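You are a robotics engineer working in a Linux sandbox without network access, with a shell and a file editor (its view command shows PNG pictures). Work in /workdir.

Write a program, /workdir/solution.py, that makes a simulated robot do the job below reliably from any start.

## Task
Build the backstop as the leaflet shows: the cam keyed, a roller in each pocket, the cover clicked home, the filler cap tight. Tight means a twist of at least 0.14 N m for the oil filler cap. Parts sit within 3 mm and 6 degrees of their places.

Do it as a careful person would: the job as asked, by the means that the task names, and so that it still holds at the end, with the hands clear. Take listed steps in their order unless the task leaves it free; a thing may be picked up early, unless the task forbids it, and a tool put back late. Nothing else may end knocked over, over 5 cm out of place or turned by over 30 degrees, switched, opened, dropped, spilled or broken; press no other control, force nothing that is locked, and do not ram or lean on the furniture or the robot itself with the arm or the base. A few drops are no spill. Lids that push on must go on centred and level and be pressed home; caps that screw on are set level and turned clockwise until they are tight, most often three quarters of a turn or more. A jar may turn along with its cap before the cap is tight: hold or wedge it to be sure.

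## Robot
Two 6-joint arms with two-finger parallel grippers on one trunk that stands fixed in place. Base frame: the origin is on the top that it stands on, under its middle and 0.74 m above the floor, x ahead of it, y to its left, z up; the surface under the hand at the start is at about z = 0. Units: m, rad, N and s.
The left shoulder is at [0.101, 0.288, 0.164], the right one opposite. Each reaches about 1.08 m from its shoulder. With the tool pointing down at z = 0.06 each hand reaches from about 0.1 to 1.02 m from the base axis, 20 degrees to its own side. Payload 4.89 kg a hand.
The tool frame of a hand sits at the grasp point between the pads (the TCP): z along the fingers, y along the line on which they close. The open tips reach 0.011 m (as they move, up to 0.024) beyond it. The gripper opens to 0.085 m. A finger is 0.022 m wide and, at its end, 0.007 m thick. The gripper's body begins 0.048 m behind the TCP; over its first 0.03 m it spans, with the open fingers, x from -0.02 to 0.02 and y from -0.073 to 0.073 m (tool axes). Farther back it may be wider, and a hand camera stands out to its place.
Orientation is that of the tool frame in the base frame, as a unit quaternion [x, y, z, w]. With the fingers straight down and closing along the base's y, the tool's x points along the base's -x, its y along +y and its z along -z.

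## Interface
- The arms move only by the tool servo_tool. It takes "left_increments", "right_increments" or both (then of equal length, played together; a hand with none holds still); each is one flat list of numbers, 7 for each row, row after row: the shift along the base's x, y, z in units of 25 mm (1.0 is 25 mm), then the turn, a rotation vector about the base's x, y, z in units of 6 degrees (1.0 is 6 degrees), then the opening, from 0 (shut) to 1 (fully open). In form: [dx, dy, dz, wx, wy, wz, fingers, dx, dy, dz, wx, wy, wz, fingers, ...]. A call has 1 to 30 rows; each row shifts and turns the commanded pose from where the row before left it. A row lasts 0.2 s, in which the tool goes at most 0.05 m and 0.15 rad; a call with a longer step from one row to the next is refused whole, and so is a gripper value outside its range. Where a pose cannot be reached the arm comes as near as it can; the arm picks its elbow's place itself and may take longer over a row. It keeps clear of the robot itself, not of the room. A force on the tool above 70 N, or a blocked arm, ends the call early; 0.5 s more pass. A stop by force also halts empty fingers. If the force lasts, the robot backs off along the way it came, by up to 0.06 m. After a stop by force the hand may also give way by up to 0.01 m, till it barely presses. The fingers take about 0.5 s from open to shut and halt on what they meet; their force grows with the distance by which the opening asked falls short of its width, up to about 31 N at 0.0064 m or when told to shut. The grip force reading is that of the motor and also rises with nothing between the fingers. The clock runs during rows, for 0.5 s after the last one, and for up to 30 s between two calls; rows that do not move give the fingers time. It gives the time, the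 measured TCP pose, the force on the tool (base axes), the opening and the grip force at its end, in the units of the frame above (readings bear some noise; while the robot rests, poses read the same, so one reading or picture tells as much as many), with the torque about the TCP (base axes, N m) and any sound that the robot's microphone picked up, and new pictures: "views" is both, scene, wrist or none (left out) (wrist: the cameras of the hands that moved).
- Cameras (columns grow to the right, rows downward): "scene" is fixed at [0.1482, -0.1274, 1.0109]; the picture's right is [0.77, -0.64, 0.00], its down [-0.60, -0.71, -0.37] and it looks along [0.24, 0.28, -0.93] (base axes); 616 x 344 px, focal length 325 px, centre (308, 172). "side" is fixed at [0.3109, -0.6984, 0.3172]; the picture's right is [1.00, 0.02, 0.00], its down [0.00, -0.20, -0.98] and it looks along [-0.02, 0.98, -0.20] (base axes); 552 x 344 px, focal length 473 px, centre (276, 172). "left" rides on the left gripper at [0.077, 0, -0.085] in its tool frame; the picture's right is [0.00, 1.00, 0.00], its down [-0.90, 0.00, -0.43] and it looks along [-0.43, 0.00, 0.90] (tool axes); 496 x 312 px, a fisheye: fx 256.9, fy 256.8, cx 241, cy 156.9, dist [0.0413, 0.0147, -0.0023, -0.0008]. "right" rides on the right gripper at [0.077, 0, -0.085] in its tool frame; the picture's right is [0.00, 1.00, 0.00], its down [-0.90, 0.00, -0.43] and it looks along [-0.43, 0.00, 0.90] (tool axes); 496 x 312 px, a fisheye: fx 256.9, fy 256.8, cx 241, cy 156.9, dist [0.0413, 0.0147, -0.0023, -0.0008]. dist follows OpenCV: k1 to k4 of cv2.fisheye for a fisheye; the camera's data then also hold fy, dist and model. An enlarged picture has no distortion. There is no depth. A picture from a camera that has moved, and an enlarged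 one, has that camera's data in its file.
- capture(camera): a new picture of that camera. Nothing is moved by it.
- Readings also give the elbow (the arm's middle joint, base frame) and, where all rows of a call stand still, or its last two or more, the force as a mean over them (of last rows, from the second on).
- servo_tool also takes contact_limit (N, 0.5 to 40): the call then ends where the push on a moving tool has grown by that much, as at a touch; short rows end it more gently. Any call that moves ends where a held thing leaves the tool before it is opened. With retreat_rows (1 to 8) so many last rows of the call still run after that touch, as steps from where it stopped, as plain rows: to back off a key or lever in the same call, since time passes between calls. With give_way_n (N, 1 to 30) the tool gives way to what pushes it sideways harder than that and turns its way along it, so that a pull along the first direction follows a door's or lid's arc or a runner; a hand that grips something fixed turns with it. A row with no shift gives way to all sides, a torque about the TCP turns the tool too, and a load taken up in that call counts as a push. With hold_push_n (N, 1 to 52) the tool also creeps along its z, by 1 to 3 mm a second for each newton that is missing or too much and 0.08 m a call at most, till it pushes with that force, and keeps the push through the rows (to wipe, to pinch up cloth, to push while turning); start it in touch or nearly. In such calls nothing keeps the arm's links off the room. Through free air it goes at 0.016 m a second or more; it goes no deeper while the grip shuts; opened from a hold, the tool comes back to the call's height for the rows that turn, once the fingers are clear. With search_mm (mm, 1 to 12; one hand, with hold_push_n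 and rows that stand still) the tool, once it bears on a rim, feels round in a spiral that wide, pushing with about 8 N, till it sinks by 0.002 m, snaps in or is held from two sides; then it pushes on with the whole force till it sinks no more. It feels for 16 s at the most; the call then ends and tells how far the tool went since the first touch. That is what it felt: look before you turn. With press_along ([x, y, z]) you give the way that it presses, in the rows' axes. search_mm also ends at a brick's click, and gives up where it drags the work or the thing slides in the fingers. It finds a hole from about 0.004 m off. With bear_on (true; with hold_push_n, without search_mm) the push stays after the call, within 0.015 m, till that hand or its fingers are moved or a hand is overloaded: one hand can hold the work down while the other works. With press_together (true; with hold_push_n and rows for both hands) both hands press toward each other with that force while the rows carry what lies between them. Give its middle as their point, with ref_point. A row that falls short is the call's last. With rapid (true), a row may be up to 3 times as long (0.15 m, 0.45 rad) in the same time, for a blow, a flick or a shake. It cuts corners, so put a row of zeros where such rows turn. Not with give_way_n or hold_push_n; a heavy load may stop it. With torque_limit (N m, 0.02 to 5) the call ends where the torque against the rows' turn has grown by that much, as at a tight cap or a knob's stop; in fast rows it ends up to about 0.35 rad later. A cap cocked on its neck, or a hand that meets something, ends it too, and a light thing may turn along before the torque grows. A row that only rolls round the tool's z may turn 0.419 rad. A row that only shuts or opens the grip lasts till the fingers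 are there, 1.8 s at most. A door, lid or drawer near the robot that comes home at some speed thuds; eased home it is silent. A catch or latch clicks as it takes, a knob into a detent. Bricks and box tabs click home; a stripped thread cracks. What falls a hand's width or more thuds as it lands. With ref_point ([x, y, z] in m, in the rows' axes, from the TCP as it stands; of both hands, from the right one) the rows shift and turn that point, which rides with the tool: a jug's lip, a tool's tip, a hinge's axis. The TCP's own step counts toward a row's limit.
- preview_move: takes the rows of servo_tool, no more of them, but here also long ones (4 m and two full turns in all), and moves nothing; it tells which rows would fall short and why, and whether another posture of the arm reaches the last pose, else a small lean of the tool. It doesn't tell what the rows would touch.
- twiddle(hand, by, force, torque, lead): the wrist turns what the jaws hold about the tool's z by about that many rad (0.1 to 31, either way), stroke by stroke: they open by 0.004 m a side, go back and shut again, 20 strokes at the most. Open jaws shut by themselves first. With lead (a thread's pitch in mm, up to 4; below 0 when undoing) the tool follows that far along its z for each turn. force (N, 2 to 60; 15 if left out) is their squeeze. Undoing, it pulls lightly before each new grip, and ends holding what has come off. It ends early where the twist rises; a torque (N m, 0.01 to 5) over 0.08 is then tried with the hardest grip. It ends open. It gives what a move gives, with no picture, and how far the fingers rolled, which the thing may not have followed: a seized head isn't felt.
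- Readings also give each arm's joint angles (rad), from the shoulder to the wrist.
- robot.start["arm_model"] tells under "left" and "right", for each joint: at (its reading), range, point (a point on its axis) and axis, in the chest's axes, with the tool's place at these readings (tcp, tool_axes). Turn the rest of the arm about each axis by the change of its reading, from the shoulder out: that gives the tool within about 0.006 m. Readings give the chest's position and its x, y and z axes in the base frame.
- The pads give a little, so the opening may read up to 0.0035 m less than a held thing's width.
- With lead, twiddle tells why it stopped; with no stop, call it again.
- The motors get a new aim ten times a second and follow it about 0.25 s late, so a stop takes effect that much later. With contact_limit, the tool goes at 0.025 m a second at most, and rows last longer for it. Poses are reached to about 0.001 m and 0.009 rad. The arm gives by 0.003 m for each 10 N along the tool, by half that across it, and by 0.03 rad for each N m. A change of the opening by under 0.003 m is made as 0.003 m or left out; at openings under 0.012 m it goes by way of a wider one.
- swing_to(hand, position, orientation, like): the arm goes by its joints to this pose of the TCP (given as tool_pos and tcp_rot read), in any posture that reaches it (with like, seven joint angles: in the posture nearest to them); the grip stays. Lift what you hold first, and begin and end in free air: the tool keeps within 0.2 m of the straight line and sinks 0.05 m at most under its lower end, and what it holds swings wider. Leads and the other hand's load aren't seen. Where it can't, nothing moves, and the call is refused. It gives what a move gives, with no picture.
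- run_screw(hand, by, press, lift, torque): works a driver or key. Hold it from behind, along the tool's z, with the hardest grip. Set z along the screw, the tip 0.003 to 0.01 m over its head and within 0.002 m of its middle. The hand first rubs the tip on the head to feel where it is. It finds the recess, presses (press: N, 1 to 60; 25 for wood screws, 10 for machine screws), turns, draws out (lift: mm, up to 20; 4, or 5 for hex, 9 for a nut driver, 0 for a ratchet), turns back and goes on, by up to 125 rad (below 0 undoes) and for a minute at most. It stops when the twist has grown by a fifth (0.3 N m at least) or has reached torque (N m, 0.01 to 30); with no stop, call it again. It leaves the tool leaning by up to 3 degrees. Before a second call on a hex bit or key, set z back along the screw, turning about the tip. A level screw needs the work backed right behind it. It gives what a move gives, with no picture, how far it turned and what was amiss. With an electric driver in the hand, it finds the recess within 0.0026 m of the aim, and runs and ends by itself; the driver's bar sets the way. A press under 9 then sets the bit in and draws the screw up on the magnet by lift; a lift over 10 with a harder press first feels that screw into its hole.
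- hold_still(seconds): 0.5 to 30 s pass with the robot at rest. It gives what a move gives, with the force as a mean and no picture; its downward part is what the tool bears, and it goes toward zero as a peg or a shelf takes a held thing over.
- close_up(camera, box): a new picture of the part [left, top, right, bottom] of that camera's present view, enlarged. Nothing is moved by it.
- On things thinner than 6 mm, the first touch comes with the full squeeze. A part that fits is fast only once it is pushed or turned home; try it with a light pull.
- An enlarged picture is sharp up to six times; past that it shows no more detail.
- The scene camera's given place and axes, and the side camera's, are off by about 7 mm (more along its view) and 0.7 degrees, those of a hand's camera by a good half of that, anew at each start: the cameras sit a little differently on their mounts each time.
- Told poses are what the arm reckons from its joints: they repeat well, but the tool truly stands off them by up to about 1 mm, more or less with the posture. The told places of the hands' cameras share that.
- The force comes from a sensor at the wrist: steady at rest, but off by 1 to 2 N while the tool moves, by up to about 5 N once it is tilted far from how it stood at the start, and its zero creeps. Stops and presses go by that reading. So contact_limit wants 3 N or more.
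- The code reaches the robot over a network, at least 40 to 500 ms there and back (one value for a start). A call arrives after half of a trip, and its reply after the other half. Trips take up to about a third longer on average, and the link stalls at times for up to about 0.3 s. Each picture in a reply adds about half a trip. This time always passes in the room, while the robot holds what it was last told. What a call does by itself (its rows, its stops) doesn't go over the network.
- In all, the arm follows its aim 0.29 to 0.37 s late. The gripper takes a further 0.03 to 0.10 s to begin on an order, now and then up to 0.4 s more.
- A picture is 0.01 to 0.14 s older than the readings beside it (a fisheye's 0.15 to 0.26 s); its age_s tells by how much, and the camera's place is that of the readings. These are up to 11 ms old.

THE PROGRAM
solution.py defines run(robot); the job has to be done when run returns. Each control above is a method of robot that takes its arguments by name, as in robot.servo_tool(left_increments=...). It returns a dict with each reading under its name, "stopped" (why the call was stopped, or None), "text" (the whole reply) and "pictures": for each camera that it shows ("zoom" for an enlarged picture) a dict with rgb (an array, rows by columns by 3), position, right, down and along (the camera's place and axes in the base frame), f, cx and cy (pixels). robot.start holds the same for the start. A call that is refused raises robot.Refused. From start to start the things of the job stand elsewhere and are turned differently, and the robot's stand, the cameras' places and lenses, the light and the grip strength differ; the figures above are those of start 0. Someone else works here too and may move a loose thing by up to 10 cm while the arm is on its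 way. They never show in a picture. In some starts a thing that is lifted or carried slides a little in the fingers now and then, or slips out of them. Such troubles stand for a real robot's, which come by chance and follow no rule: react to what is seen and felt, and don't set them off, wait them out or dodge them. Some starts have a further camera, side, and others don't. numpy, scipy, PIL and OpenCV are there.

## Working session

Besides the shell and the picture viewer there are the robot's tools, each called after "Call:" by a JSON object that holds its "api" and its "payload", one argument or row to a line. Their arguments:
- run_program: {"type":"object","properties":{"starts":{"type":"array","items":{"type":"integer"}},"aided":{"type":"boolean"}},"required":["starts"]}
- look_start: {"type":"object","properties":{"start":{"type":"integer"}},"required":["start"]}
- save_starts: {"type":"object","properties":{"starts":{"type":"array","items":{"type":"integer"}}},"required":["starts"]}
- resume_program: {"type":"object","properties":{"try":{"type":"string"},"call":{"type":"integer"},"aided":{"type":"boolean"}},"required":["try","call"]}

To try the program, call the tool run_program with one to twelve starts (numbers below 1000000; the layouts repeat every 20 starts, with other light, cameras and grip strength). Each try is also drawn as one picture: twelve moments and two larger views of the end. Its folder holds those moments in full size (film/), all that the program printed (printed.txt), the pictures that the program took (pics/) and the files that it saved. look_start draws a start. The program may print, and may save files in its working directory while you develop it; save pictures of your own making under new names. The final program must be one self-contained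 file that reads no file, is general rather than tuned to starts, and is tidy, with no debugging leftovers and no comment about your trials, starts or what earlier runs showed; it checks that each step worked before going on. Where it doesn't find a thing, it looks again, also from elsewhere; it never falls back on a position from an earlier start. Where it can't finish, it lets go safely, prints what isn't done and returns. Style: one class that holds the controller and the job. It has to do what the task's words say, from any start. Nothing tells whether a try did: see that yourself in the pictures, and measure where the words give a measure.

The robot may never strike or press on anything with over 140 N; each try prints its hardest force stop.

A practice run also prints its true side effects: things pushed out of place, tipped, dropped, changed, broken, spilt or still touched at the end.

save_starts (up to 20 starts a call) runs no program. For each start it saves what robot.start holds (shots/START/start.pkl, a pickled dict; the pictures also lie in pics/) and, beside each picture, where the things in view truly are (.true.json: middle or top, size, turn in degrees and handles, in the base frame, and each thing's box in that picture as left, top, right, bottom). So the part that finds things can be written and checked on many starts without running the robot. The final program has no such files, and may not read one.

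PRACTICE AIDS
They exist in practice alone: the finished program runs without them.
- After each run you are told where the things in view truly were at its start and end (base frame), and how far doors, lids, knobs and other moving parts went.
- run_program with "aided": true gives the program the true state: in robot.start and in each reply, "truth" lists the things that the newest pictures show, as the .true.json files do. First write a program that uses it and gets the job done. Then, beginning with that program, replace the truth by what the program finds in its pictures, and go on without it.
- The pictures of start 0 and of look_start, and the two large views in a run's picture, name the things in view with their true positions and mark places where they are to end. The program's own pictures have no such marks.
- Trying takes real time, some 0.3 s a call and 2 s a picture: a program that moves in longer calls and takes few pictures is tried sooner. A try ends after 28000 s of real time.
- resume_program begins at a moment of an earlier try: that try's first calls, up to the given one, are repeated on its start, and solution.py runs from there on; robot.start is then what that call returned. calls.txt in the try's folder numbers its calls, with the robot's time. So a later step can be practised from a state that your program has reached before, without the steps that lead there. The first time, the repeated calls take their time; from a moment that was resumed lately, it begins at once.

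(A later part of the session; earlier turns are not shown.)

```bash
                gap(abs(at) - 0.07, z - 0.11),
                (z - 1.4 * (at.real - self.leaflet[cells[1]])) / 1.72]
        if self.housing is not None:
            gaps.append(gap(abs(at - self.housing) - 0.049, z - self.stack))
        return (np.min(gaps, axis=0) - radii).min()

    def room(self, ignore=None, radius=0.0):
        """The distance of each cell from the nearest thing, negative inside of things."""
        free = self.free if ignore is None else self.free | (abs(self.places() - ignore) < radius)
        return (ndimage.distance_transform_edt(free) - ndimage.distance_transform_edt(~free)) * self.CELL

    def route(self, arm, goal):
        """Waypoints to the goal: up as far as needed, across around the arm's own base, down."""
        start = arm.pose
        nearest = min(0.3, abs(start.at - arm.base), abs(goal.at - arm.base))
        way = [start] + self.between(start, goal, 0.079, 27.9)
        way = [pose._replace(at=arm.base + (pose.at - arm.base) * max(1, nearest / abs(pose.at - arm.base)))
               for pose in way]
        for height in np.arange(min(start.z, goal.z), 0.4, 0.01):
            lifted = [pose._replace(z=max(pose.z, height)) for pose in way]
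            if all(self.clearance(arm, pose, arm.opening) > 0.008 for pose in lifted):
                return lifted[:1] * 2 + lifted[1:] + lifted[-1:] + [goal]
        return [pose._replace(z=max(pose.z, 0.4)) for pose in way] + [goal]

    def travel(self, arm, goal):
        if self.move(arm, *self.route(arm, goal), step=0.027 if arm.load else 0.04):
            if arm.load is None:
                raise RuntimeError(f"the {arm.name} arm was stopped on its way")
        self.settle(arm)

    def reachable(self, arm, poses):
        way = self.route(arm, poses[0])[1:] + list(poses[1:])
        reply = self.robot.preview_move(**self.rows(arm, way[-30:])[0])
        return "fall short" not in reply["text"]

    def yaws(self, arm, at, step=7.5):
        return self.heading(arm, at) + np.arange(-self.YAW_RANGE, self.YAW_RANGE + 1, step)

    def choose(self, arm, options, opening, enough, room=None):
        """Of several lists of poses, the reachable one whose last pose has most clearance (more
        than `enough` doesn't count), then least turning."""
        def merit(poses):
            return (min(enough, self.clearance(arm, poses[-1], opening, room))
                    - 1e-6 * abs(poses[0].yaw - arm.pose.yaw))

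        refused = []
        for poses in sorted(options, key=merit, reverse=True):
            if all(abs(poses[0].yaw - other.yaw) + abs(poses[0].tilt - other.tilt) > 40 for other in refused):
                if self.reachable(arm, poses):
                    return poses
                refused.append(poses[0])
        return None

    def park(self, arm, stowed=False):
        """Put the arm to its side; stowed, it is swung back, so that its shoulder clears the mat."""
        rest = Pose(arm.base + 0.37 * turn(12 * arm.side), 0.36, 0.0)
        swing = [Pose(arm.base + 0.35 * turn(angle * arm.side), 0.67, angle * arm.side)
                 for angle in range(12, 150, 16)]
        if arm.stowed and not stowed:
            self.move(arm, *swing[::-1], rest, step=0.045, swing=8.1)
        elif not arm.stowed:
            if abs(arm.pose.at - rest.at) > 0.01 or abs(arm.pose.z - rest.z) > 0.01:
                self.travel(arm, rest)
            if stowed:
                self.move(arm, *swing, step=0.045, swing=8.1)
        arm.stowed = stowed

    def make_way(self, arm, at):
        """Get the other arm out of the way of work at this place."""
        other = self.arms[arm is self.arms[0]]
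        if not other.stowed:
            self.park(other, stowed=abs(at - other.base) < 0.38)
        if arm.stowed:
            self.park(arm)

    def arms_for(self, at):
        """The arms that may reach this place, the better one first."""
        able = [arm for arm in self.arms if 0.2 < abs(at - arm.base) < 0.9]
        return sorted(able, key=lambda arm: abs(at - arm.base) + (abs(at - arm.base) < 0.255))

    # ------------------------------------------------------------------ seeing

    def camera_pose(self, arm, at, z, yaw, lean=0.0):
        """The pose that puts the camera here, its view leaning forward by `lean` from straight down."""
        x, y, height = xyz(at, z) - arm.mount[:3] @ self.camera_axes(yaw, lean)
        return Pose(x + 1j * y, height, yaw, self.CAMERA_PITCH - lean)

    @staticmethod
    def camera_axes(yaw, lean):
        return orientation(Pose(0, 0, yaw, -lean)).apply([[0, 1, 0], [-1, 0, 0], [0, 0, 1]])

    def picture(self, arm, at, z, half):
        """An enlarged picture of what lies within `half` of this point."""
        pose, lens = self.measured(arm), arm.lens
        axes = self.camera_axes(pose.yaw, self.CAMERA_PITCH - pose.tilt)
        ray = axes @ (xyz(at, z) - xyz(pose.at, pose.z)) - arm.mount[:3]
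        angle = np.arctan2(np.hypot(*ray[:2]), ray[2])
        offset = lens["f"] * angle * (1 + lens["dist"][0] * angle ** 2) * np.exp(1j * np.arctan2(ray[1], ray[0]))
        size = int(lens["f"] * np.arctan(half / np.linalg.norm(ray)))
        height, width = lens["rgb"].shape[:2]
        u = int(np.clip(lens["cx"] + offset.real, size, width - size))
        v = int(np.clip(lens["cy"] + offset.imag, size, height - size))
        shot = self.robot.close_up(camera=arm.name, box=[u - size, v - size, u + size, v + size])["pictures"]["zoom"]
        return self.make_view(arm, shot, self.reading(arm, "tool_pos"), at)

    @staticmethod
    def make_view(arm, shot, tool, at):
        rgb = shot["rgb"].astype(np.float32)
        logs = np.log(cv2.GaussianBlur(rgb, (0, 0), 1.2) + 6)
        return SimpleNamespace(
            arm=arm, at=at, tool=tool, f=shot["f"], centre=np.array([shot["cx"], shot["cy"]]) - 0.5,
            axes=Rotation.from_matrix([shot["right"], shot["down"], shot["along"]]).as_matrix(),
            image=cv2.GaussianBlur(np.sqrt(rgb + 4), (0, 0), 0.8),
            chroma=logs[..., 1] - logs[..., 0] + 1j * (logs[..., 1] - logs[..., 2]))

    def look_down(self, arm, at, half, height=0.25):
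        """A picture from straight above, or None where the arm can't get there."""
        options = [[self.camera_pose(arm, at, height, yaw)] for yaw in self.yaws(arm, at, 15)[1:-1]]
        poses = self.choose(arm, options, arm.opening, 0.03)
        if poses is None:
            return None
        self.travel(arm, poses[0])
        return self.picture(arm, at, 0.025, half)

    @staticmethod
    def project(view, points, mount=None):
        mount = view.arm.mount if mount is None else mount
        rays = (points + [0, 0, view.arm.floor] - view.tool) @ view.axes.T - mount[:3]
        rays = rays @ Rotation.from_rotvec(mount[3:]).as_matrix().T
        return view.centre + view.f * rays[..., :2] / rays[..., 2:]

    def sample(self, view, layer, places, z, outside=None):
        """The values of a layer of the picture at these places, taken to be at this height."""
        pixels = self.project(view, xyz(np.atleast_2d(places), z)).astype(np.float32)
        border = cv2.BORDER_REPLICATE if outside is None else cv2.BORDER_CONSTANT
        return cv2.remap(layer.astype(np.float32), pixels[..., 0], pixels[..., 1], cv2.INTER_LINEAR,
                         borderMode=border, borderValue=outside or 0)

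    @staticmethod
    def grid(at, count, step):
        ticks = np.arange(-count, count + 1) * step
        return at + ticks[:, None] + 1j * ticks

    @staticmethod
    def is_mat(view):
        relative = view.chroma / view.arm.mat
        return (relative.real > 0.55) & (relative.real < 1.9) & (abs(relative.imag) < 0.45)

    def mat_around(self, view, at, radius, z):
        """The share of a ring round this place that shows bare mat."""
        return self.sample(view, self.is_mat(view), at + radius * turn(np.arange(36) * 10), z, 0).mean()

    def matches(self, view, outline, at, half, step, least, angles=(0,)):
        """Where edges in the picture run along the outline: (share, place, angle), best first."""
        margin, count = int(abs(outline[:, 0]).max() / step) + 2, int(half / step)
        scores = 0
        for z in np.unique(outline[:, 2]):
            image = self.sample(view, view.image, self.grid(at, count + margin, step), z)
            slopes = (cv2.Sobel(image, cv2.CV_32F, 0, 1) + 1j * cv2.Sobel(image, cv2.CV_32F, 1, 0)) / 8
            edges = (slopes ** 2).mean(axis=2)          # squared, so dark on light counts as light on dark
            edges /= abs(edges) + max(0.01, 6 * np.median(abs(edges)))
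            edges = cv2.GaussianBlur(np.dstack([edges.real, edges.imag]).astype(np.float32), (0, 0), 0.7)
            level = []
            for angle in angles:
                places, normals, _ = turned(outline[outline[:, 2] == z], angle).T
                pattern = np.zeros((2 * margin + 1, 2 * margin + 1, 2), np.float32)
                cells = tuple(np.rint(xyz(places, 0).T[:2] / step).astype(int) + margin)
                np.add.at(pattern, cells, xyz(normals ** 2, 0)[:, :2])
                level.append(cv2.matchTemplate(edges, pattern, cv2.TM_CCORR))
            scores = scores + np.array(level) / len(outline)
        best, places = scores.max(axis=0), self.grid(at, count, step)
        peaks = (best == ndimage.maximum_filter(best, int(0.012 / step))) & (best > least)
        found = zip(best[peaks], places[peaks], np.array(angles)[scores.argmax(axis=0)][peaks])
        return sorted(found, key=lambda match: -match[0])

    def find_edges(self, view, places, normals, heights, reach):
        """The strongest edge within `reach` pixels of each point: its pixel and the outline's
        normal there, which is zero where no edge was found."""
        pixels = self.project(view, xyz(places, heights))
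        along = self.project(view, xyz(places + 0.1j * MM * normals, heights)) - pixels
        across = along[:, ::-1] * [1, -1] / np.linalg.norm(along, axis=1)[:, None]
        steps = np.arange(-reach - 1, reach + 1.1, 0.5)
        u, v = (pixels[:, None] + across[:, None] * steps[:, None]).transpose(2, 0, 1)
        profile = np.array([ndimage.map_coordinates(view.image[..., k], [v, u], order=1, mode="nearest")
                            for k in range(3)])
        slope = np.sqrt(((profile[..., 2:] - profile[..., :-2]) ** 2).mean(axis=0))
        peak = slope[:, 1:-1].argmax(axis=1) + 1
        before, top, after = (slope[np.arange(len(peak)), peak + k] for k in (-1, 0, 1))
        offset = steps[peak + 1] + np.clip(0.25 * (before - after) / np.minimum(before - 2 * top + after, -1e-9),
                                           -0.5, 0.5)
        found = (top > 0.2) & (top >= before) & (top >= after)
        return pixels + across * offset[:, None], across * found[:, None]

    def fit(self, view, outline, at, angle=0.0):
        """Refine a match on the edges: the place, the angle, and the share of points that fit."""
        places, normals, heights = outline.T
        guess = np.array([at.real, at.imag, angle])

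        def laid(x):
            return complex(*x[:2]) + places * turn(x[2])

        def misses(x):
            return ((self.project(view, xyz(laid(x), heights)) - pixels) * across).sum(axis=1)

        for reach in (4, 2.5, 1.5):
            pixels, across = self.find_edges(view, laid(guess), normals * turn(guess[2]), heights, reach)
            guess = least_squares(lambda x: np.r_[misses(x), (x - guess) * [10, 10, 0.2]], guess,
                                  loss="soft_l1", f_scale=0.5, x_scale=[MM, MM, 2]).x
        return complex(*guess[:2]), guess[2], np.mean(across.any(axis=1) & (abs(misses(guess)) < 1.2))

    def calibrate(self, arm):
        """Find how the camera really sits on this hand, and where this arm finds the housing."""
        self.make_way(arm, self.housing)
        views = []
        for yaw, lean, aside in ((90, 0, 0), (90, 20, -0.06), (0, 0, 0.07j), (0, 0, 0), (0, 0, -0.07j),
                                 (-90, 20, -0.06), (-90, 0, 0)):
            yaw *= arm.side
            x, y, z = xyz(self.housing + aside, 0.045) - 0.205 * self.camera_axes(yaw, lean)[2]
            self.travel(arm, self.camera_pose(arm, x + 1j * y, z, yaw, lean))
            views.append(self.picture(arm, self.housing, 0.045, 0.066))
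        self.fit_mount(arm, views)
        return views

    def fit_mount(self, arm, views):
        places, normals, heights = self.HOUSING.T
        rough = [(view, self.matches(view, self.RACE, self.housing, 0.03, 0.5 * MM, 0.35)) for view in views]
        views = [view for view, found in rough if found]
        seen = [self.project(view, xyz(found[0][1] + places, heights)) for view, found in rough if found]
        if len(views) < 5:
            raise RuntimeError("the housing can't be made out")
        start = np.r_[arm.mount, self.housing.real, self.housing.imag, 0]

        def pixels(view, x):
            return self.project(view, xyz(complex(*x[6:8]) + places, heights + x[8]), x[:6])

        def solve(misses, guess):
            weights = np.array([100] * 6 + [0, 0, 1000])
            return least_squares(lambda x: np.concatenate(misses(x) + [(x - start) * weights]), guess,
                                 loss="soft_l1", f_scale=0.4, x_scale=MM).x

        def edge_misses(x):
            return [((pixels(view, x) - found) * across).sum(axis=1) for view, (found, across) in zip(views, edges)]

        best = solve(lambda x: [(pixels(view, x) - at)[::10].ravel() for view, at in zip(views, seen)], start)
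        for reach in (4, 3, 2, 2):
            arm.mount = best[:6]
            edges = [self.find_edges(view, complex(*best[6:8]) + places, normals, heights + best[8], reach)
                     for view in views]
            best = solve(edge_misses, best)
        fitting = [across.any(axis=1) & (abs(miss) < 1.2) for miss, (_, across) in zip(edge_misses(best), edges)]
        if np.mean(fitting) < 0.6:
            raise RuntimeError(f"the {arm.name} camera can't be calibrated")
        arm.mount, arm.housing, arm.floor = best[:6], complex(*best[6:8]), best[8]
        arm.pose = arm.pose._replace(z=arm.pose.z - arm.floor)

    def find_keyway(self, views):
        """The direction of the shaft's keyway, from the pictures taken straight above it."""
        angles = []
        for view in views:
            found = self.matches(view, self.SHAFT_KEYWAY, view.arm.housing, 0.25 * MM, 0.2 * MM, 0.4, range(0, 360, 2))
            if found:
                outline = np.vstack([self.SHAFT_KEYWAY, arc(11.35, 56, 40, 35, 325)])
                angles.append(self.fit(view, outline, *found[0][1:])[1])
        if not angles:
            raise RuntimeError("the shaft's keyway can't be made out")
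        middle = min(angles, key=lambda angle: abs(wrap(np.array(angles) - angle)).sum())
        return np.median(wrap(np.array(angles), middle))

    # ------------------------------------------------------------------ finding the parts

    def update_map(self, view):
        mat = self.sample(view, self.is_mat(view), self.places(), 0.02, outside=-9)
        self.free = np.where(mat < 0, self.free, mat > 0.5)
        return mat > 0.5

    def small_things(self, view, half):
        """Things as thin as a roller or the key, even where they touch larger ones:
        (place, length, direction)."""
        step = 0.5 * MM
        places = self.grid(view.at, int(half / step), step)
        solid = (self.sample(view, self.is_mat(view), places, 0.012, outside=0) < 0.5).astype(np.uint8)

        def opened(mask, size):
            return cv2.morphologyEx(mask, cv2.MORPH_OPEN, cv2.getStructuringElement(cv2.MORPH_ELLIPSE, (size, size)))

        thick = cv2.morphologyEx(opened(solid, 33), cv2.MORPH_CLOSE, np.ones((9, 9), np.uint8))
        labels, count = ndimage.label(opened(solid & ~cv2.dilate(thick, np.ones((3, 3), np.uint8)), 9))
        things = []
        for label in range(1, count + 1):
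            points = places[labels == label]
            direction = np.angle(np.sum((points - points.mean()) ** 2), deg=True) / 2
            local = (points - points.mean()) / turn(direction)
            length, width = np.ptp(local.real), np.ptp(local.imag)
            at = points.mean() + (local.real.max() + local.real.min()) / 2 * turn(direction)
            if 5.5 * MM < length < 42 * MM and width < 14 * MM and self.mat_around(
                    view, at, length / 2 + 4 * MM, 0.012) > 0.45:
                things.append((at, length, direction))
        return things

    def red_things(self, view, half):
        """Red patches of the cap's size that lie on the mat: their places and their points."""
        step = 0.4 * MM
        places = self.grid(view.at, int(half / step), step)
        red = self.sample(view, view.chroma.real, places, 0.022, outside=0) < -0.3
        labels, count = ndimage.label(ndimage.binary_fill_holes(red))
        things = []
        for label in range(1, count + 1):
            patch = labels == label
            at = places[patch].mean()
            if 300 < patch.sum() * (step / MM) ** 2 < 1100 and self.mat_around(view, at, 21 * MM, 0.022) > 0.3:
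                things.append((at, places[patch], places[patch & ~red]))
        return things

    def spot(self, view, half=0.2):
        """Note what may be parts in a wide picture."""
        seen = []
        for name, outline, least, radius, angles in (("cam", self.CAM_HUB, 0.6, 39 * MM, (0,)),
                                                     ("cover", self.COVER, 0.55, 46 * MM, (0,)),
                                                     ("key", self.KEY_BLOCK, 0.75, 31 * MM, range(0, 90, 10)),
                                                     ("roller", self.ROLLER_TOP, 0.8, 10 * MM, (0,))):
            seen += [(name, at, share) for share, at, _ in self.matches(view, outline, view.at, half, MM, least, angles)
                     if self.mat_around(view, at, radius, 0.02) > 0.45]
        seen += [("cap", at, 1.0) for at, _, _ in self.red_things(view, half)]
        round_tops = [at for name, at, _ in seen if name == "roller"]
        for at, length, _ in self.small_things(view, half):
            if all(abs(at - top) > 12 * MM for top in round_tops):
                seen += [("roller", at, 0.6 if 20 * MM < length < 30 * MM else 0.3),
                         ("key", at, 0.7 if length > 30 * MM else 0.3)]
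        self.sightings += [SimpleNamespace(name=name, at=at, share=share) for name, at, share in seen]

    def wide_look(self, arm, at, camera, yaw):
        self.make_way(arm, at)
        pose = self.camera_pose(arm, camera, 0.46, yaw)
        if not self.reachable(arm, [pose]):
            return None
        self.grip(arm, self.FULL_OPENING)
        self.travel(arm, pose)
        return self.picture(arm, at, 0.0, 0.185)

    def survey(self, near_bases=False):
        """Wide pictures of the mat. What lies under an arm's shoulder only the other arm sees."""
        views = []
        for arm in self.arms:
            if near_bases:
                tiles = [(0.2 - 0.33j, 0.22 - 0.24j, 0), (0.3, 0.3 + 0.07j, 90), (0.45 + 0.5j, 0.44 + 0.55j, 90)]
            else:
                tiles = [(0.42 + 0.36j, 0.44 + 0.43j, 90), (0.45 + 0.11j, 0.44 + 0.18j, 90), (0.17 + 0.11j, 0.24 + 0.18j, 90)]
            for at, camera, yaw in tiles:
                at, camera = (place if arm.side > 0 else np.conj(place) for place in (at, camera))
                views.append(self.wide_look(arm, at, camera, yaw * arm.side))
        return [view for view in views if view]

    def search(self, name, lost_at):
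        """Sightings of a part, the likeliest first. When they run out, it looks again: where the
        part was last, then all over the mat, then from other places."""
        for effort in range(5):
            if effort == 1 and lost_at:
                views = self.look_around(lost_at[-1])
            else:
                views = self.survey(near_bases=effort != 3) if effort > 1 else []
            for view in views:
                self.update_map(view)
                self.spot(view)
            least = 0.5 if effort < 3 else 0.0
            while candidates := [seen for seen in self.sightings if seen.name == name and seen.share > least]:
                best = max(candidates, key=lambda seen: round(seen.share, 1) + 0.01 * seen.at.imag)
                self.forget(name, best.at)
                yield best.at

    def forget(self, name, at):
        self.sightings = [seen for seen in self.sightings if seen.name != name or abs(seen.at - at) > 15 * MM]

    def look_around(self, at):
        for arm in self.arms_for(at):
            self.make_way(arm, at)
            self.grip(arm, self.FULL_OPENING)
            view = self.look_down(arm, at, 0.16, height=0.42)
            if view:
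                return [view]
        return []

    def measure(self, name, view, half):
        """The part nearest to the middle of a close picture, or None. Its angle is that of the cam's
        keyway or the key's side; of a part that has tipped over by `tip`, the way its top points."""
        def part(at, angle=0.0, tip=0.0, foot=0.0):
            return SimpleNamespace(name=name, at=at, angle=angle, tip=tip, foot=foot)

        found = []
        if name == "cam":
            for _, at, _ in self.matches(view, self.CAM_HUB, view.at, half, 0.4 * MM, 0.55)[:2]:
                for _, at, angle in self.matches(view, self.CAM, at, MM, 0.4 * MM, 0.55, range(0, 360, 2))[:1]:
                    at, angle, share = self.fit(view, self.CAM, at, angle)
                    found += [part(at, angle)] * (share > 0.6)
        elif name == "cover":
            for _, at, _ in self.matches(view, self.COVER, view.at, half, 0.4 * MM, 0.55)[:1]:
                found.append(part(self.fit(view, self.COVER, at)[0]))
        elif name == "cap":
            for at, _, lettering in self.red_things(view, half + 20 * MM):
                if len(lettering) > 100:
                    corners = cv2.boxPoints(cv2.minAreaRect(np.float32(xyz(lettering / MM, 0)[:, :2])))
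                    offset = complex(*corners.mean(axis=0)) * MM - at
                    found.append(part(at, np.angle(offset, deg=True), 41.0) if abs(offset) > 2.5 * MM else part(at))
        else:
            outline, angles = (self.KEY_TOP, range(0, 90, 5)) if name == "key" else (self.ROLLER_TOP, (0,))
            for _, at, angle in self.matches(view, outline, view.at, half, 0.25 * MM, 0.7, angles):
                at, angle, share = self.fit(view, outline, at, angle)
                on_mat = self.mat_around(view, at, 10 * MM, 0.025) > 0.45
                in_block = name == "key" and self.matches(view, arc(6.7, 16), at, 3 * MM, 0.25 * MM, 0.5)
                if share > 0.75 and (on_mat or in_block):
                    found.append(part(at, angle, foot=0.0 if on_mat else 4 * MM))
            length = 36 * MM if name == "key" else 25.5 * MM
            found += [part(at, direction, 90.0) for at, size, direction in self.small_things(view, half + 25 * MM)
                      if abs(size - length) < 3.5 * MM]
        return min(found, key=lambda part: abs(part.at - view.at), default=None)

    def inspect(self, arm, name, at):
        """Look at a part from straight above it. Gives the part, None if it isn't there, or False if
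        this arm can't look."""
        part = self.PARTS[name]
        self.make_way(arm, at)
        self.grip(arm, max(part.width + part.play, 0.06))
        for _ in range(3):
            view = self.look_down(arm, at, max(0.05, part.radius + 0.028))
            if view is None:
                return False
            self.update_map(view)
            found = self.measure(name, view, 0.025)
            if found is None or abs(found.at - at) < 6 * MM:
                break
            at = found.at
        return found

    # ------------------------------------------------------------------ handling the parts

    def holds(self, arm, part):
        return abs(self.reading(arm, "opening") - part.width) < 2.5 * MM

    def pick(self, arm, found):
        """Take an upright part from above and lift it. Tells whether it is in the hand."""
        part = self.PARTS[found.name]
        yaws = self.yaws(arm, found.at)
        if found.name == "key":
            yaws = [yaw for yaw in found.angle + 90 * np.arange(-4, 5) if yaws[0] <= yaw <= yaws[-1]]
        if found.name == "cam":
            middle = self.heading(arm, self.housing)
            yaws = [yaw for yaw in yaws if abs(wrap(yaw + self.keyway - found.angle - middle)) < self.YAW_RANGE - 10]
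        z = found.foot + part.grasp
        options = [[Pose(found.at, z + 0.03, yaw), Pose(found.at, z, yaw)] for yaw in yaws]
        poses = self.choose(arm, options, part.width + part.play, 0.01, self.room(found.at, part.radius + 3 * MM))
        if poses is None:
            return False
        arm.opening = part.width + part.play
        self.travel(arm, poses[0])
        if self.lower(arm, z, 6) < z + 1.5 * MM:
            self.grip(arm, 0.0)
            if self.holds(arm, part):
                pose = self.measured(arm)
                arm.load = SimpleNamespace(name=found.name, part=part, angle=found.angle - pose.yaw,
                                           offset=((found.at - pose.at) / turn(pose.yaw)).real)
                self.note_grasp(arm)
                self.shift(arm, rise=0.03, step=0.01)
                return True
            self.grip(arm, part.width + part.play)
        self.shift(arm, rise=0.04, step=0.01)
        return None

    def note_grasp(self, arm):
        pass

    def stand_up(self, arm, found):
        raise RuntimeError("tipped part")

    def fetch(self, name, lost_at):
        """Find a part and pick it up. Gives the arm that holds it."""
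        for at in self.search(name, lost_at):
            for arm in self.arms_for(at):
                found = self.inspect(arm, name, at)
                if found and found.tip:
                    found = self.stand_up(arm, found)
                if found:
                    self.forget(name, found.at)
                    found = self.pick(arm, found)
                if found:
                    return arm
                if found is None:
                    lost_at.append(at)
                    break
        raise RuntimeError(f"no {name} was found within reach")

    def let_go(self, arm, play, rise=0.03):
        self.grip(arm, arm.load.part.width + play)
        arm.load = None
        self.shift(arm, rise=rise, step=0.01)

    def insert(self, arm, at, yaw, start, seat, force):
        """Bring the held part over its place and lower it till its foot is at `seat`, feeling round
        where it bears too early. Tells whether it got there."""
        load = arm.load
        above = Pose(at - load.offset * turn(yaw), start + load.part.grasp, yaw)
        self.travel(arm, above)
        if not self.holds(arm, load.part):
            return False
        self.note_carry(arm)
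        goal = seat + load.part.grasp
        for aside in (0, *(1.3 * MM * turn(yaw + np.array([0, 180, 90, 270])))):
            self.move(arm, above._replace(at=above.at + aside, z=arm.pose.z))
            if self.lower(arm, goal - 0.5 * MM, force) < goal + 1.5 * MM:
                return True
            self.move(arm, arm.pose._replace(z=above.z), step=0.01)
        return False

    def note_carry(self, arm):
        pass

    def tangential_yaw(self, arm, direction):
        """The yaw nearest to the present one at which the fingers close across this direction."""
        middle = self.heading(arm, self.housing)
        yaws = [yaw for yaw in wrap(direction + np.array([0, 180]), middle) if abs(yaw - middle) < self.YAW_RANGE]
        return min(yaws, key=lambda yaw: abs(yaw - arm.pose.yaw))

    def press(self, arm, at, yaw, top, force):
        """Press with the shut fingers on something whose top should be at this height. Gives how
        much higher it is."""
        self.grip(arm, 0.0)
        self.travel(arm, Pose(at, top + 0.044, yaw))
        height = self.lower(arm, top + 0.024 - force / 2700 - 2 * MM, force) - 0.024
        heard = self.state["text"]
        self.shift(arm, rise=0.02, step=0.01)
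        return height - top, heard

    # ------------------------------------------------------------------ the job

    def get_bearings(self):
        for arm in self.arms:
            self.move(arm, arm.pose._replace(z=max(arm.pose.z, 0.36)))
        for arm in sorted(self.arms, key=lambda arm: -arm.side * arm.pose.at.imag):
            self.park(arm)
        views = self.survey()
        for arm in self.arms:
            chroma = np.concatenate([view.chroma[::8, ::8].ravel() for view in views if view.arm is arm])
            green = chroma[(chroma.real > 0.04) & (chroma.imag > 0.04)]
            arm.mat = complex(np.median(green.real), np.median(green.imag))
        found = [(share, at) for view in views for share, at, _ in self.matches(view, self.HOUSING, view.at, 0.2, MM, 0.6)
                 if self.mat_around(view, at, 25 * MM, 0.045) < 0.3 < self.mat_around(view, at, 0.095, 0.0)]
        if not found:
            raise RuntimeError("the housing wasn't found")
        self.housing = max(found, key=lambda match: match[0])[1]
        self.map_bench(views)
        from_above = [view for arm in self.arms[::-1] for view in self.calibrate(arm)[::3]]
        self.housing = np.mean([arm.housing for arm in self.arms])
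        self.keyway = self.find_keyway(from_above)
        self.map_bench(views)
        for view in views:
            self.spot(view)

    def map_bench(self, views):
        """Map the bare mat. Where it ends ahead, the leaflet's slope begins."""
        mat = np.any([self.update_map(view) for view in views], axis=0)
        mat = ndimage.binary_opening(mat, np.ones((7, 7))) | (abs(self.places() - self.housing) < 0.07)
        ends = np.where(mat, self.places().real, -1).max(axis=0)
        self.leaflet = ndimage.minimum_filter1d(np.where(ends > 0.35, ends, 0.6), 15)

    def install(self, name, place, *details):
        lost_at = []
        for _ in range(6):
            arm = self.fetch(name, lost_at)
            if place(arm, *details):
                return
            raise RuntimeError(f"the {name} didn't go in")

    def place_cam(self, arm):
        yaw = wrap(self.keyway - arm.load.angle, self.heading(arm, self.housing))
        if not self.insert(arm, arm.housing, yaw, 60 * MM, 18 * MM, 8):
            return False
        self.lower(arm, arm.pose.z - 4 * MM, 5)
        self.let_go(arm, 7 * MM)
        seated = self.CAM + [0, 0, 18 * MM]
        view = self.look_down(arm, arm.housing, 0.055)
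        at, angle, share = self.fit(view, seated, *self.matches(view, seated, arm.housing, MM, 0.3 * MM, 0.0,
                                                              self.keyway + np.arange(-20, 21))[0][1:])
        print("cam", (at - arm.housing) / MM, angle - self.keyway, share)
        return share > 0.55

    def place_key(self, arm):
        direction = turn(self.keyway)
        yaw = self.tangential_yaw(arm, self.keyway)
        if not self.insert(arm, arm.housing + self.KEY_SEAT * direction, yaw, 60 * MM, 31.5 * MM, 5):
            return False
        self.let_go(arm, 6 * MM)
        proud, _ = self.press(arm, arm.housing + (self.KEY_SEAT + 9 * MM) * direction, yaw, 59.7 * MM, 12)
        print("key", proud / MM)
        self.stack = 60 * MM
        return proud < 2 * MM

    def place_roller(self, arm, pocket):
        direction = self.keyway + pocket
        seat = arm.housing + self.ROLLER_SEAT * turn(direction)
        if not self.insert(arm, seat, self.tangential_yaw(arm, direction), 50 * MM, 35.5 * MM, 5):
            return False
        self.let_go(arm, 5 * MM)
        view = self.look_down(arm, seat, 0.03)
        seated = self.ROLLER_TOP + [0, 0, 18.5 * MM]
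        for score, at, _ in self.matches(view, seated, seat, 8 * MM, 0.2 * MM, 0.5)[:1]:
            at, _, share = self.fit(view, seated, at)
            print("roller", np.round((at - arm.housing) / turn(direction) / MM, 2), score, share)
            return share > 0.7
        return False

    def place_cover(self, arm):
        yaw = wrap(np.clip(arm.pose.yaw, *self.yaws(arm, self.housing)[[0, -1]]))
        if not self.insert(arm, arm.housing, yaw, 63 * MM, 45.6 * MM, 10):
            return False
        self.let_go(arm, 10 * MM)
        self.stack = 73 * MM
        proud, heard = self.press(arm, arm.housing, yaw, 71.3 * MM, 38)
        print("cover", proud / MM, "snap" in heard)
        return proud < 0.8 * MM

    def place_cap(self, arm):
        part = arm.load.part
        first, last = self.yaws(arm, self.housing)[[-3, 2]]
        if not self.insert(arm, arm.housing, first, 77 * MM, 69.3 * MM, 4):
            return False
        top = self.lower(arm, arm.pose.z - 4 * MM, 4)
        self.stack = 93 * MM
        pitch = 2 * MM / 360
        self.shift(arm, rise=-1.5 * MM)
        for _ in range(7):
            stroke = last - arm.pose.yaw
            tight = self.shift(arm, rise=stroke * pitch, yaw=stroke, swing=7.0, torque_limit=0.09)
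            pose = self.measured(arm)
            print("cap", round((top - pose.z) / MM, 1), pose.yaw, self.reading(arm, "torque"), self.reading(arm, "ft_force"), tight)
            if tight:
                break
            self.grip(arm, part.width + 10 * MM)
            self.move(arm, arm.pose._replace(z=pose.z))
            self.move(arm, arm.pose._replace(yaw=first), swing=22)
            self.grip(arm, 0.0)
        for _ in range(8):
            self.shift(arm, yaw=-3.0, swing=1.5)
            print("  twist", self.reading(arm, "torque")[2], end="")
        self.let_go(arm, 10 * MM)
        print(self.reading(arm, "torque"))
        return True

    def run(self):
        self.get_bearings()
        self.install("cam", self.place_cam)
        self.install("key", self.place_key)
        for pocket in self.POCKETS:
            self.install("roller", self.place_roller, pocket)
        self.install("cover", self.place_cover)
        self.install("cap", self.place_cap)
        for arm in self.arms:
            self.park(arm)


def run(robot):
    BackstopBuilder(robot).run()
E
python - <<'E'
import re
s=open('/workdir/dev/main.py').read()
s=s.replace('''    return Rotation.from_euler("ZYY", [pose.yaw, pose.tilt, 180], degrees=True) if False else \\
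        Rotation.from_euler("ZY", [pose.yaw, pose.tilt + 180], degrees=True)''','''    return Rotation.from_euler("ZY", [pose.yaw, pose.tilt + 180], degrees=True)''')
open('/workdir/dev/main.py','w').write(s)
E
cat > dev/off.py <<'E'
"""offline harness on the collected data"""
import sys,pickle,glob,time; sys.path.insert(0,'/workdir/dev')
from main import *
np.set_printoptions(precision=2,suppress=True,linewidth=200)
def load(run):
    d=pickle.load(open(run+'/data.pkl','rb')); s=int(run.split('start')[-1])%20
    st=pickle.load(open(f'/workdir/shots/{s}/start.pkl','rb'))
    b=BackstopBuilder(SimpleNamespace(start=st)); A={a.name:a for a in b.arms}; views=[]
    for v in d['views']:
        w=b.make_view(A[v['hand']],v,np.array(v['tool_pos']),complex(*v['target'][:2])); w.tag=v['tag']; w.rgb=v['rgb']; w.target=v['target']; views.append(w)
    sv=[v for v in views if v.tag=='survey']
    for arm in b.arms:
        chroma = np.concatenate([view.chroma[::8, ::8].ravel() for view in sv if view.arm is arm])
        green = chroma[(chroma.real > 0.04) & (chroma.imag > 0.04)]
        arm.mat = complex(np.median(green.real), np.median(green.imag))
    found = sorted([(round(float(share),2), np.round(at,3)) for view in sv for share, at, _ in b.matches(view, b.HOUSING, view.at, 0.2, MM, 0.6)
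                 if b.mat_around(view, at, 25 * MM, 0.045) < 0.3 < b.mat_around(view, at, 0.095, 0.0)],key=lambda m:-m[0])
    b.found=found; b.housing=found[0][1]
    for a in b.arms: b.fit_mount(a,[v for v in views if v.tag=='housing' and v.arm is a])
    return b,views,d
RUNS=sorted(glob.glob('/workdir/runs/01[56]_start*'))
if __name__=='__main__':
  for run in RUNS:
    t0=time.time(); b,views,d=load(run); H=[v for v in views if v.tag=='housing']
    kw=[round(b.find_keyway([H[k]]),1) for k in(0,3,4,6,9,10)]
    print(run[-8:],[(a,complex(c)) for a,c in b.found[:4]],[float(k) for k in kw],round(time.time()-t0,1)); t0=time.time()
    for v in views:
        if v.tag=='survey': b.spot(v)
    tr=[(t['name'].split()[-1],complex(*t['centre'][:2])) for t in d['truth']]
    print('   missed',[(n,c) for n,c in tr if n in b.PARTS and not any(s.name==n and abs(s.at-c)<0.012 and s.share>.5 for s in b.sightings)],
      'false',[(s.name,complex(np.round(s.at,2)),round(float(s.share),2)) for s in b.sightings if s.share>0.5 and not any(s.name==n and abs(s.at-c)<0.012 for n,c in tr)],'weak',sum(s.share<=.5 for s in b.sightings),round(time.time()-t0,1)); t0=time.time()
    out=[]
    for v in views:
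        if v.tag in b.PARTS:
            f=b.measure(v.tag,v,0.025); t=[t for t in d['truth'] if np.allclose(t['centre'],v.target)][0]
            out.append(v.tag[:3]+(' NONE' if f is None else f' {abs(f.at-v.at)/MM:.1f}'+(f' a{wrap(f.angle-t["yaw"]+90):.1f}' if v.tag=='cam' else f' a{f.angle:.1f} f{f.foot}' if v.tag=='key' else '')+(f' TIP{f.tip} {f.angle:.0f}' if f.tip else '')))
    print('  ',out,round(time.time()-t0,1))
E
python dev/off.py 2>&1 | cut -c1-420
```

```text
_start27 [(0.93, (0.288+0.049j)), (0.67, (0.292+0.049j)), (0.61, (0.4+0.377j))] [179.8, 179.6, 179.8, 179.8, 179.7, 179.4] 3.4
   missed [('roller', (0.142-0.293j)), ('roller', (0.244-0.374j))] false [('roller', (0.44+0.23j), 0.6), ('roller', (0.09+0.15j), 0.6), ('key', (0.32-0.12j), 0.94), ('key', (0.32-0.12j), 0.91), ('key', (0.22-0.09j), 0.77), ('key', (0.22-0.26j), 0.76), ('key', (0.06-0.49j), 0.7)] weak 25 5.3
Traceback (most recent call last):
  File "/workdir/dev/off.py", line 35, in <module>
    f=b.measure(v.tag,v,0.025); t=[t for t in d['truth'] if np.allclose(t['centre'],v.target)][0]
  File "/workdir/dev/main.py", line 635, in measure
    found += [part(at, angle)] * (share > 0.6)
             ~~~~~~~~~~~~~~~~~~^~~~~~~~~~~~~~~
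TypeError: can't multiply sequence by non-int of type 'numpy.bool'
```

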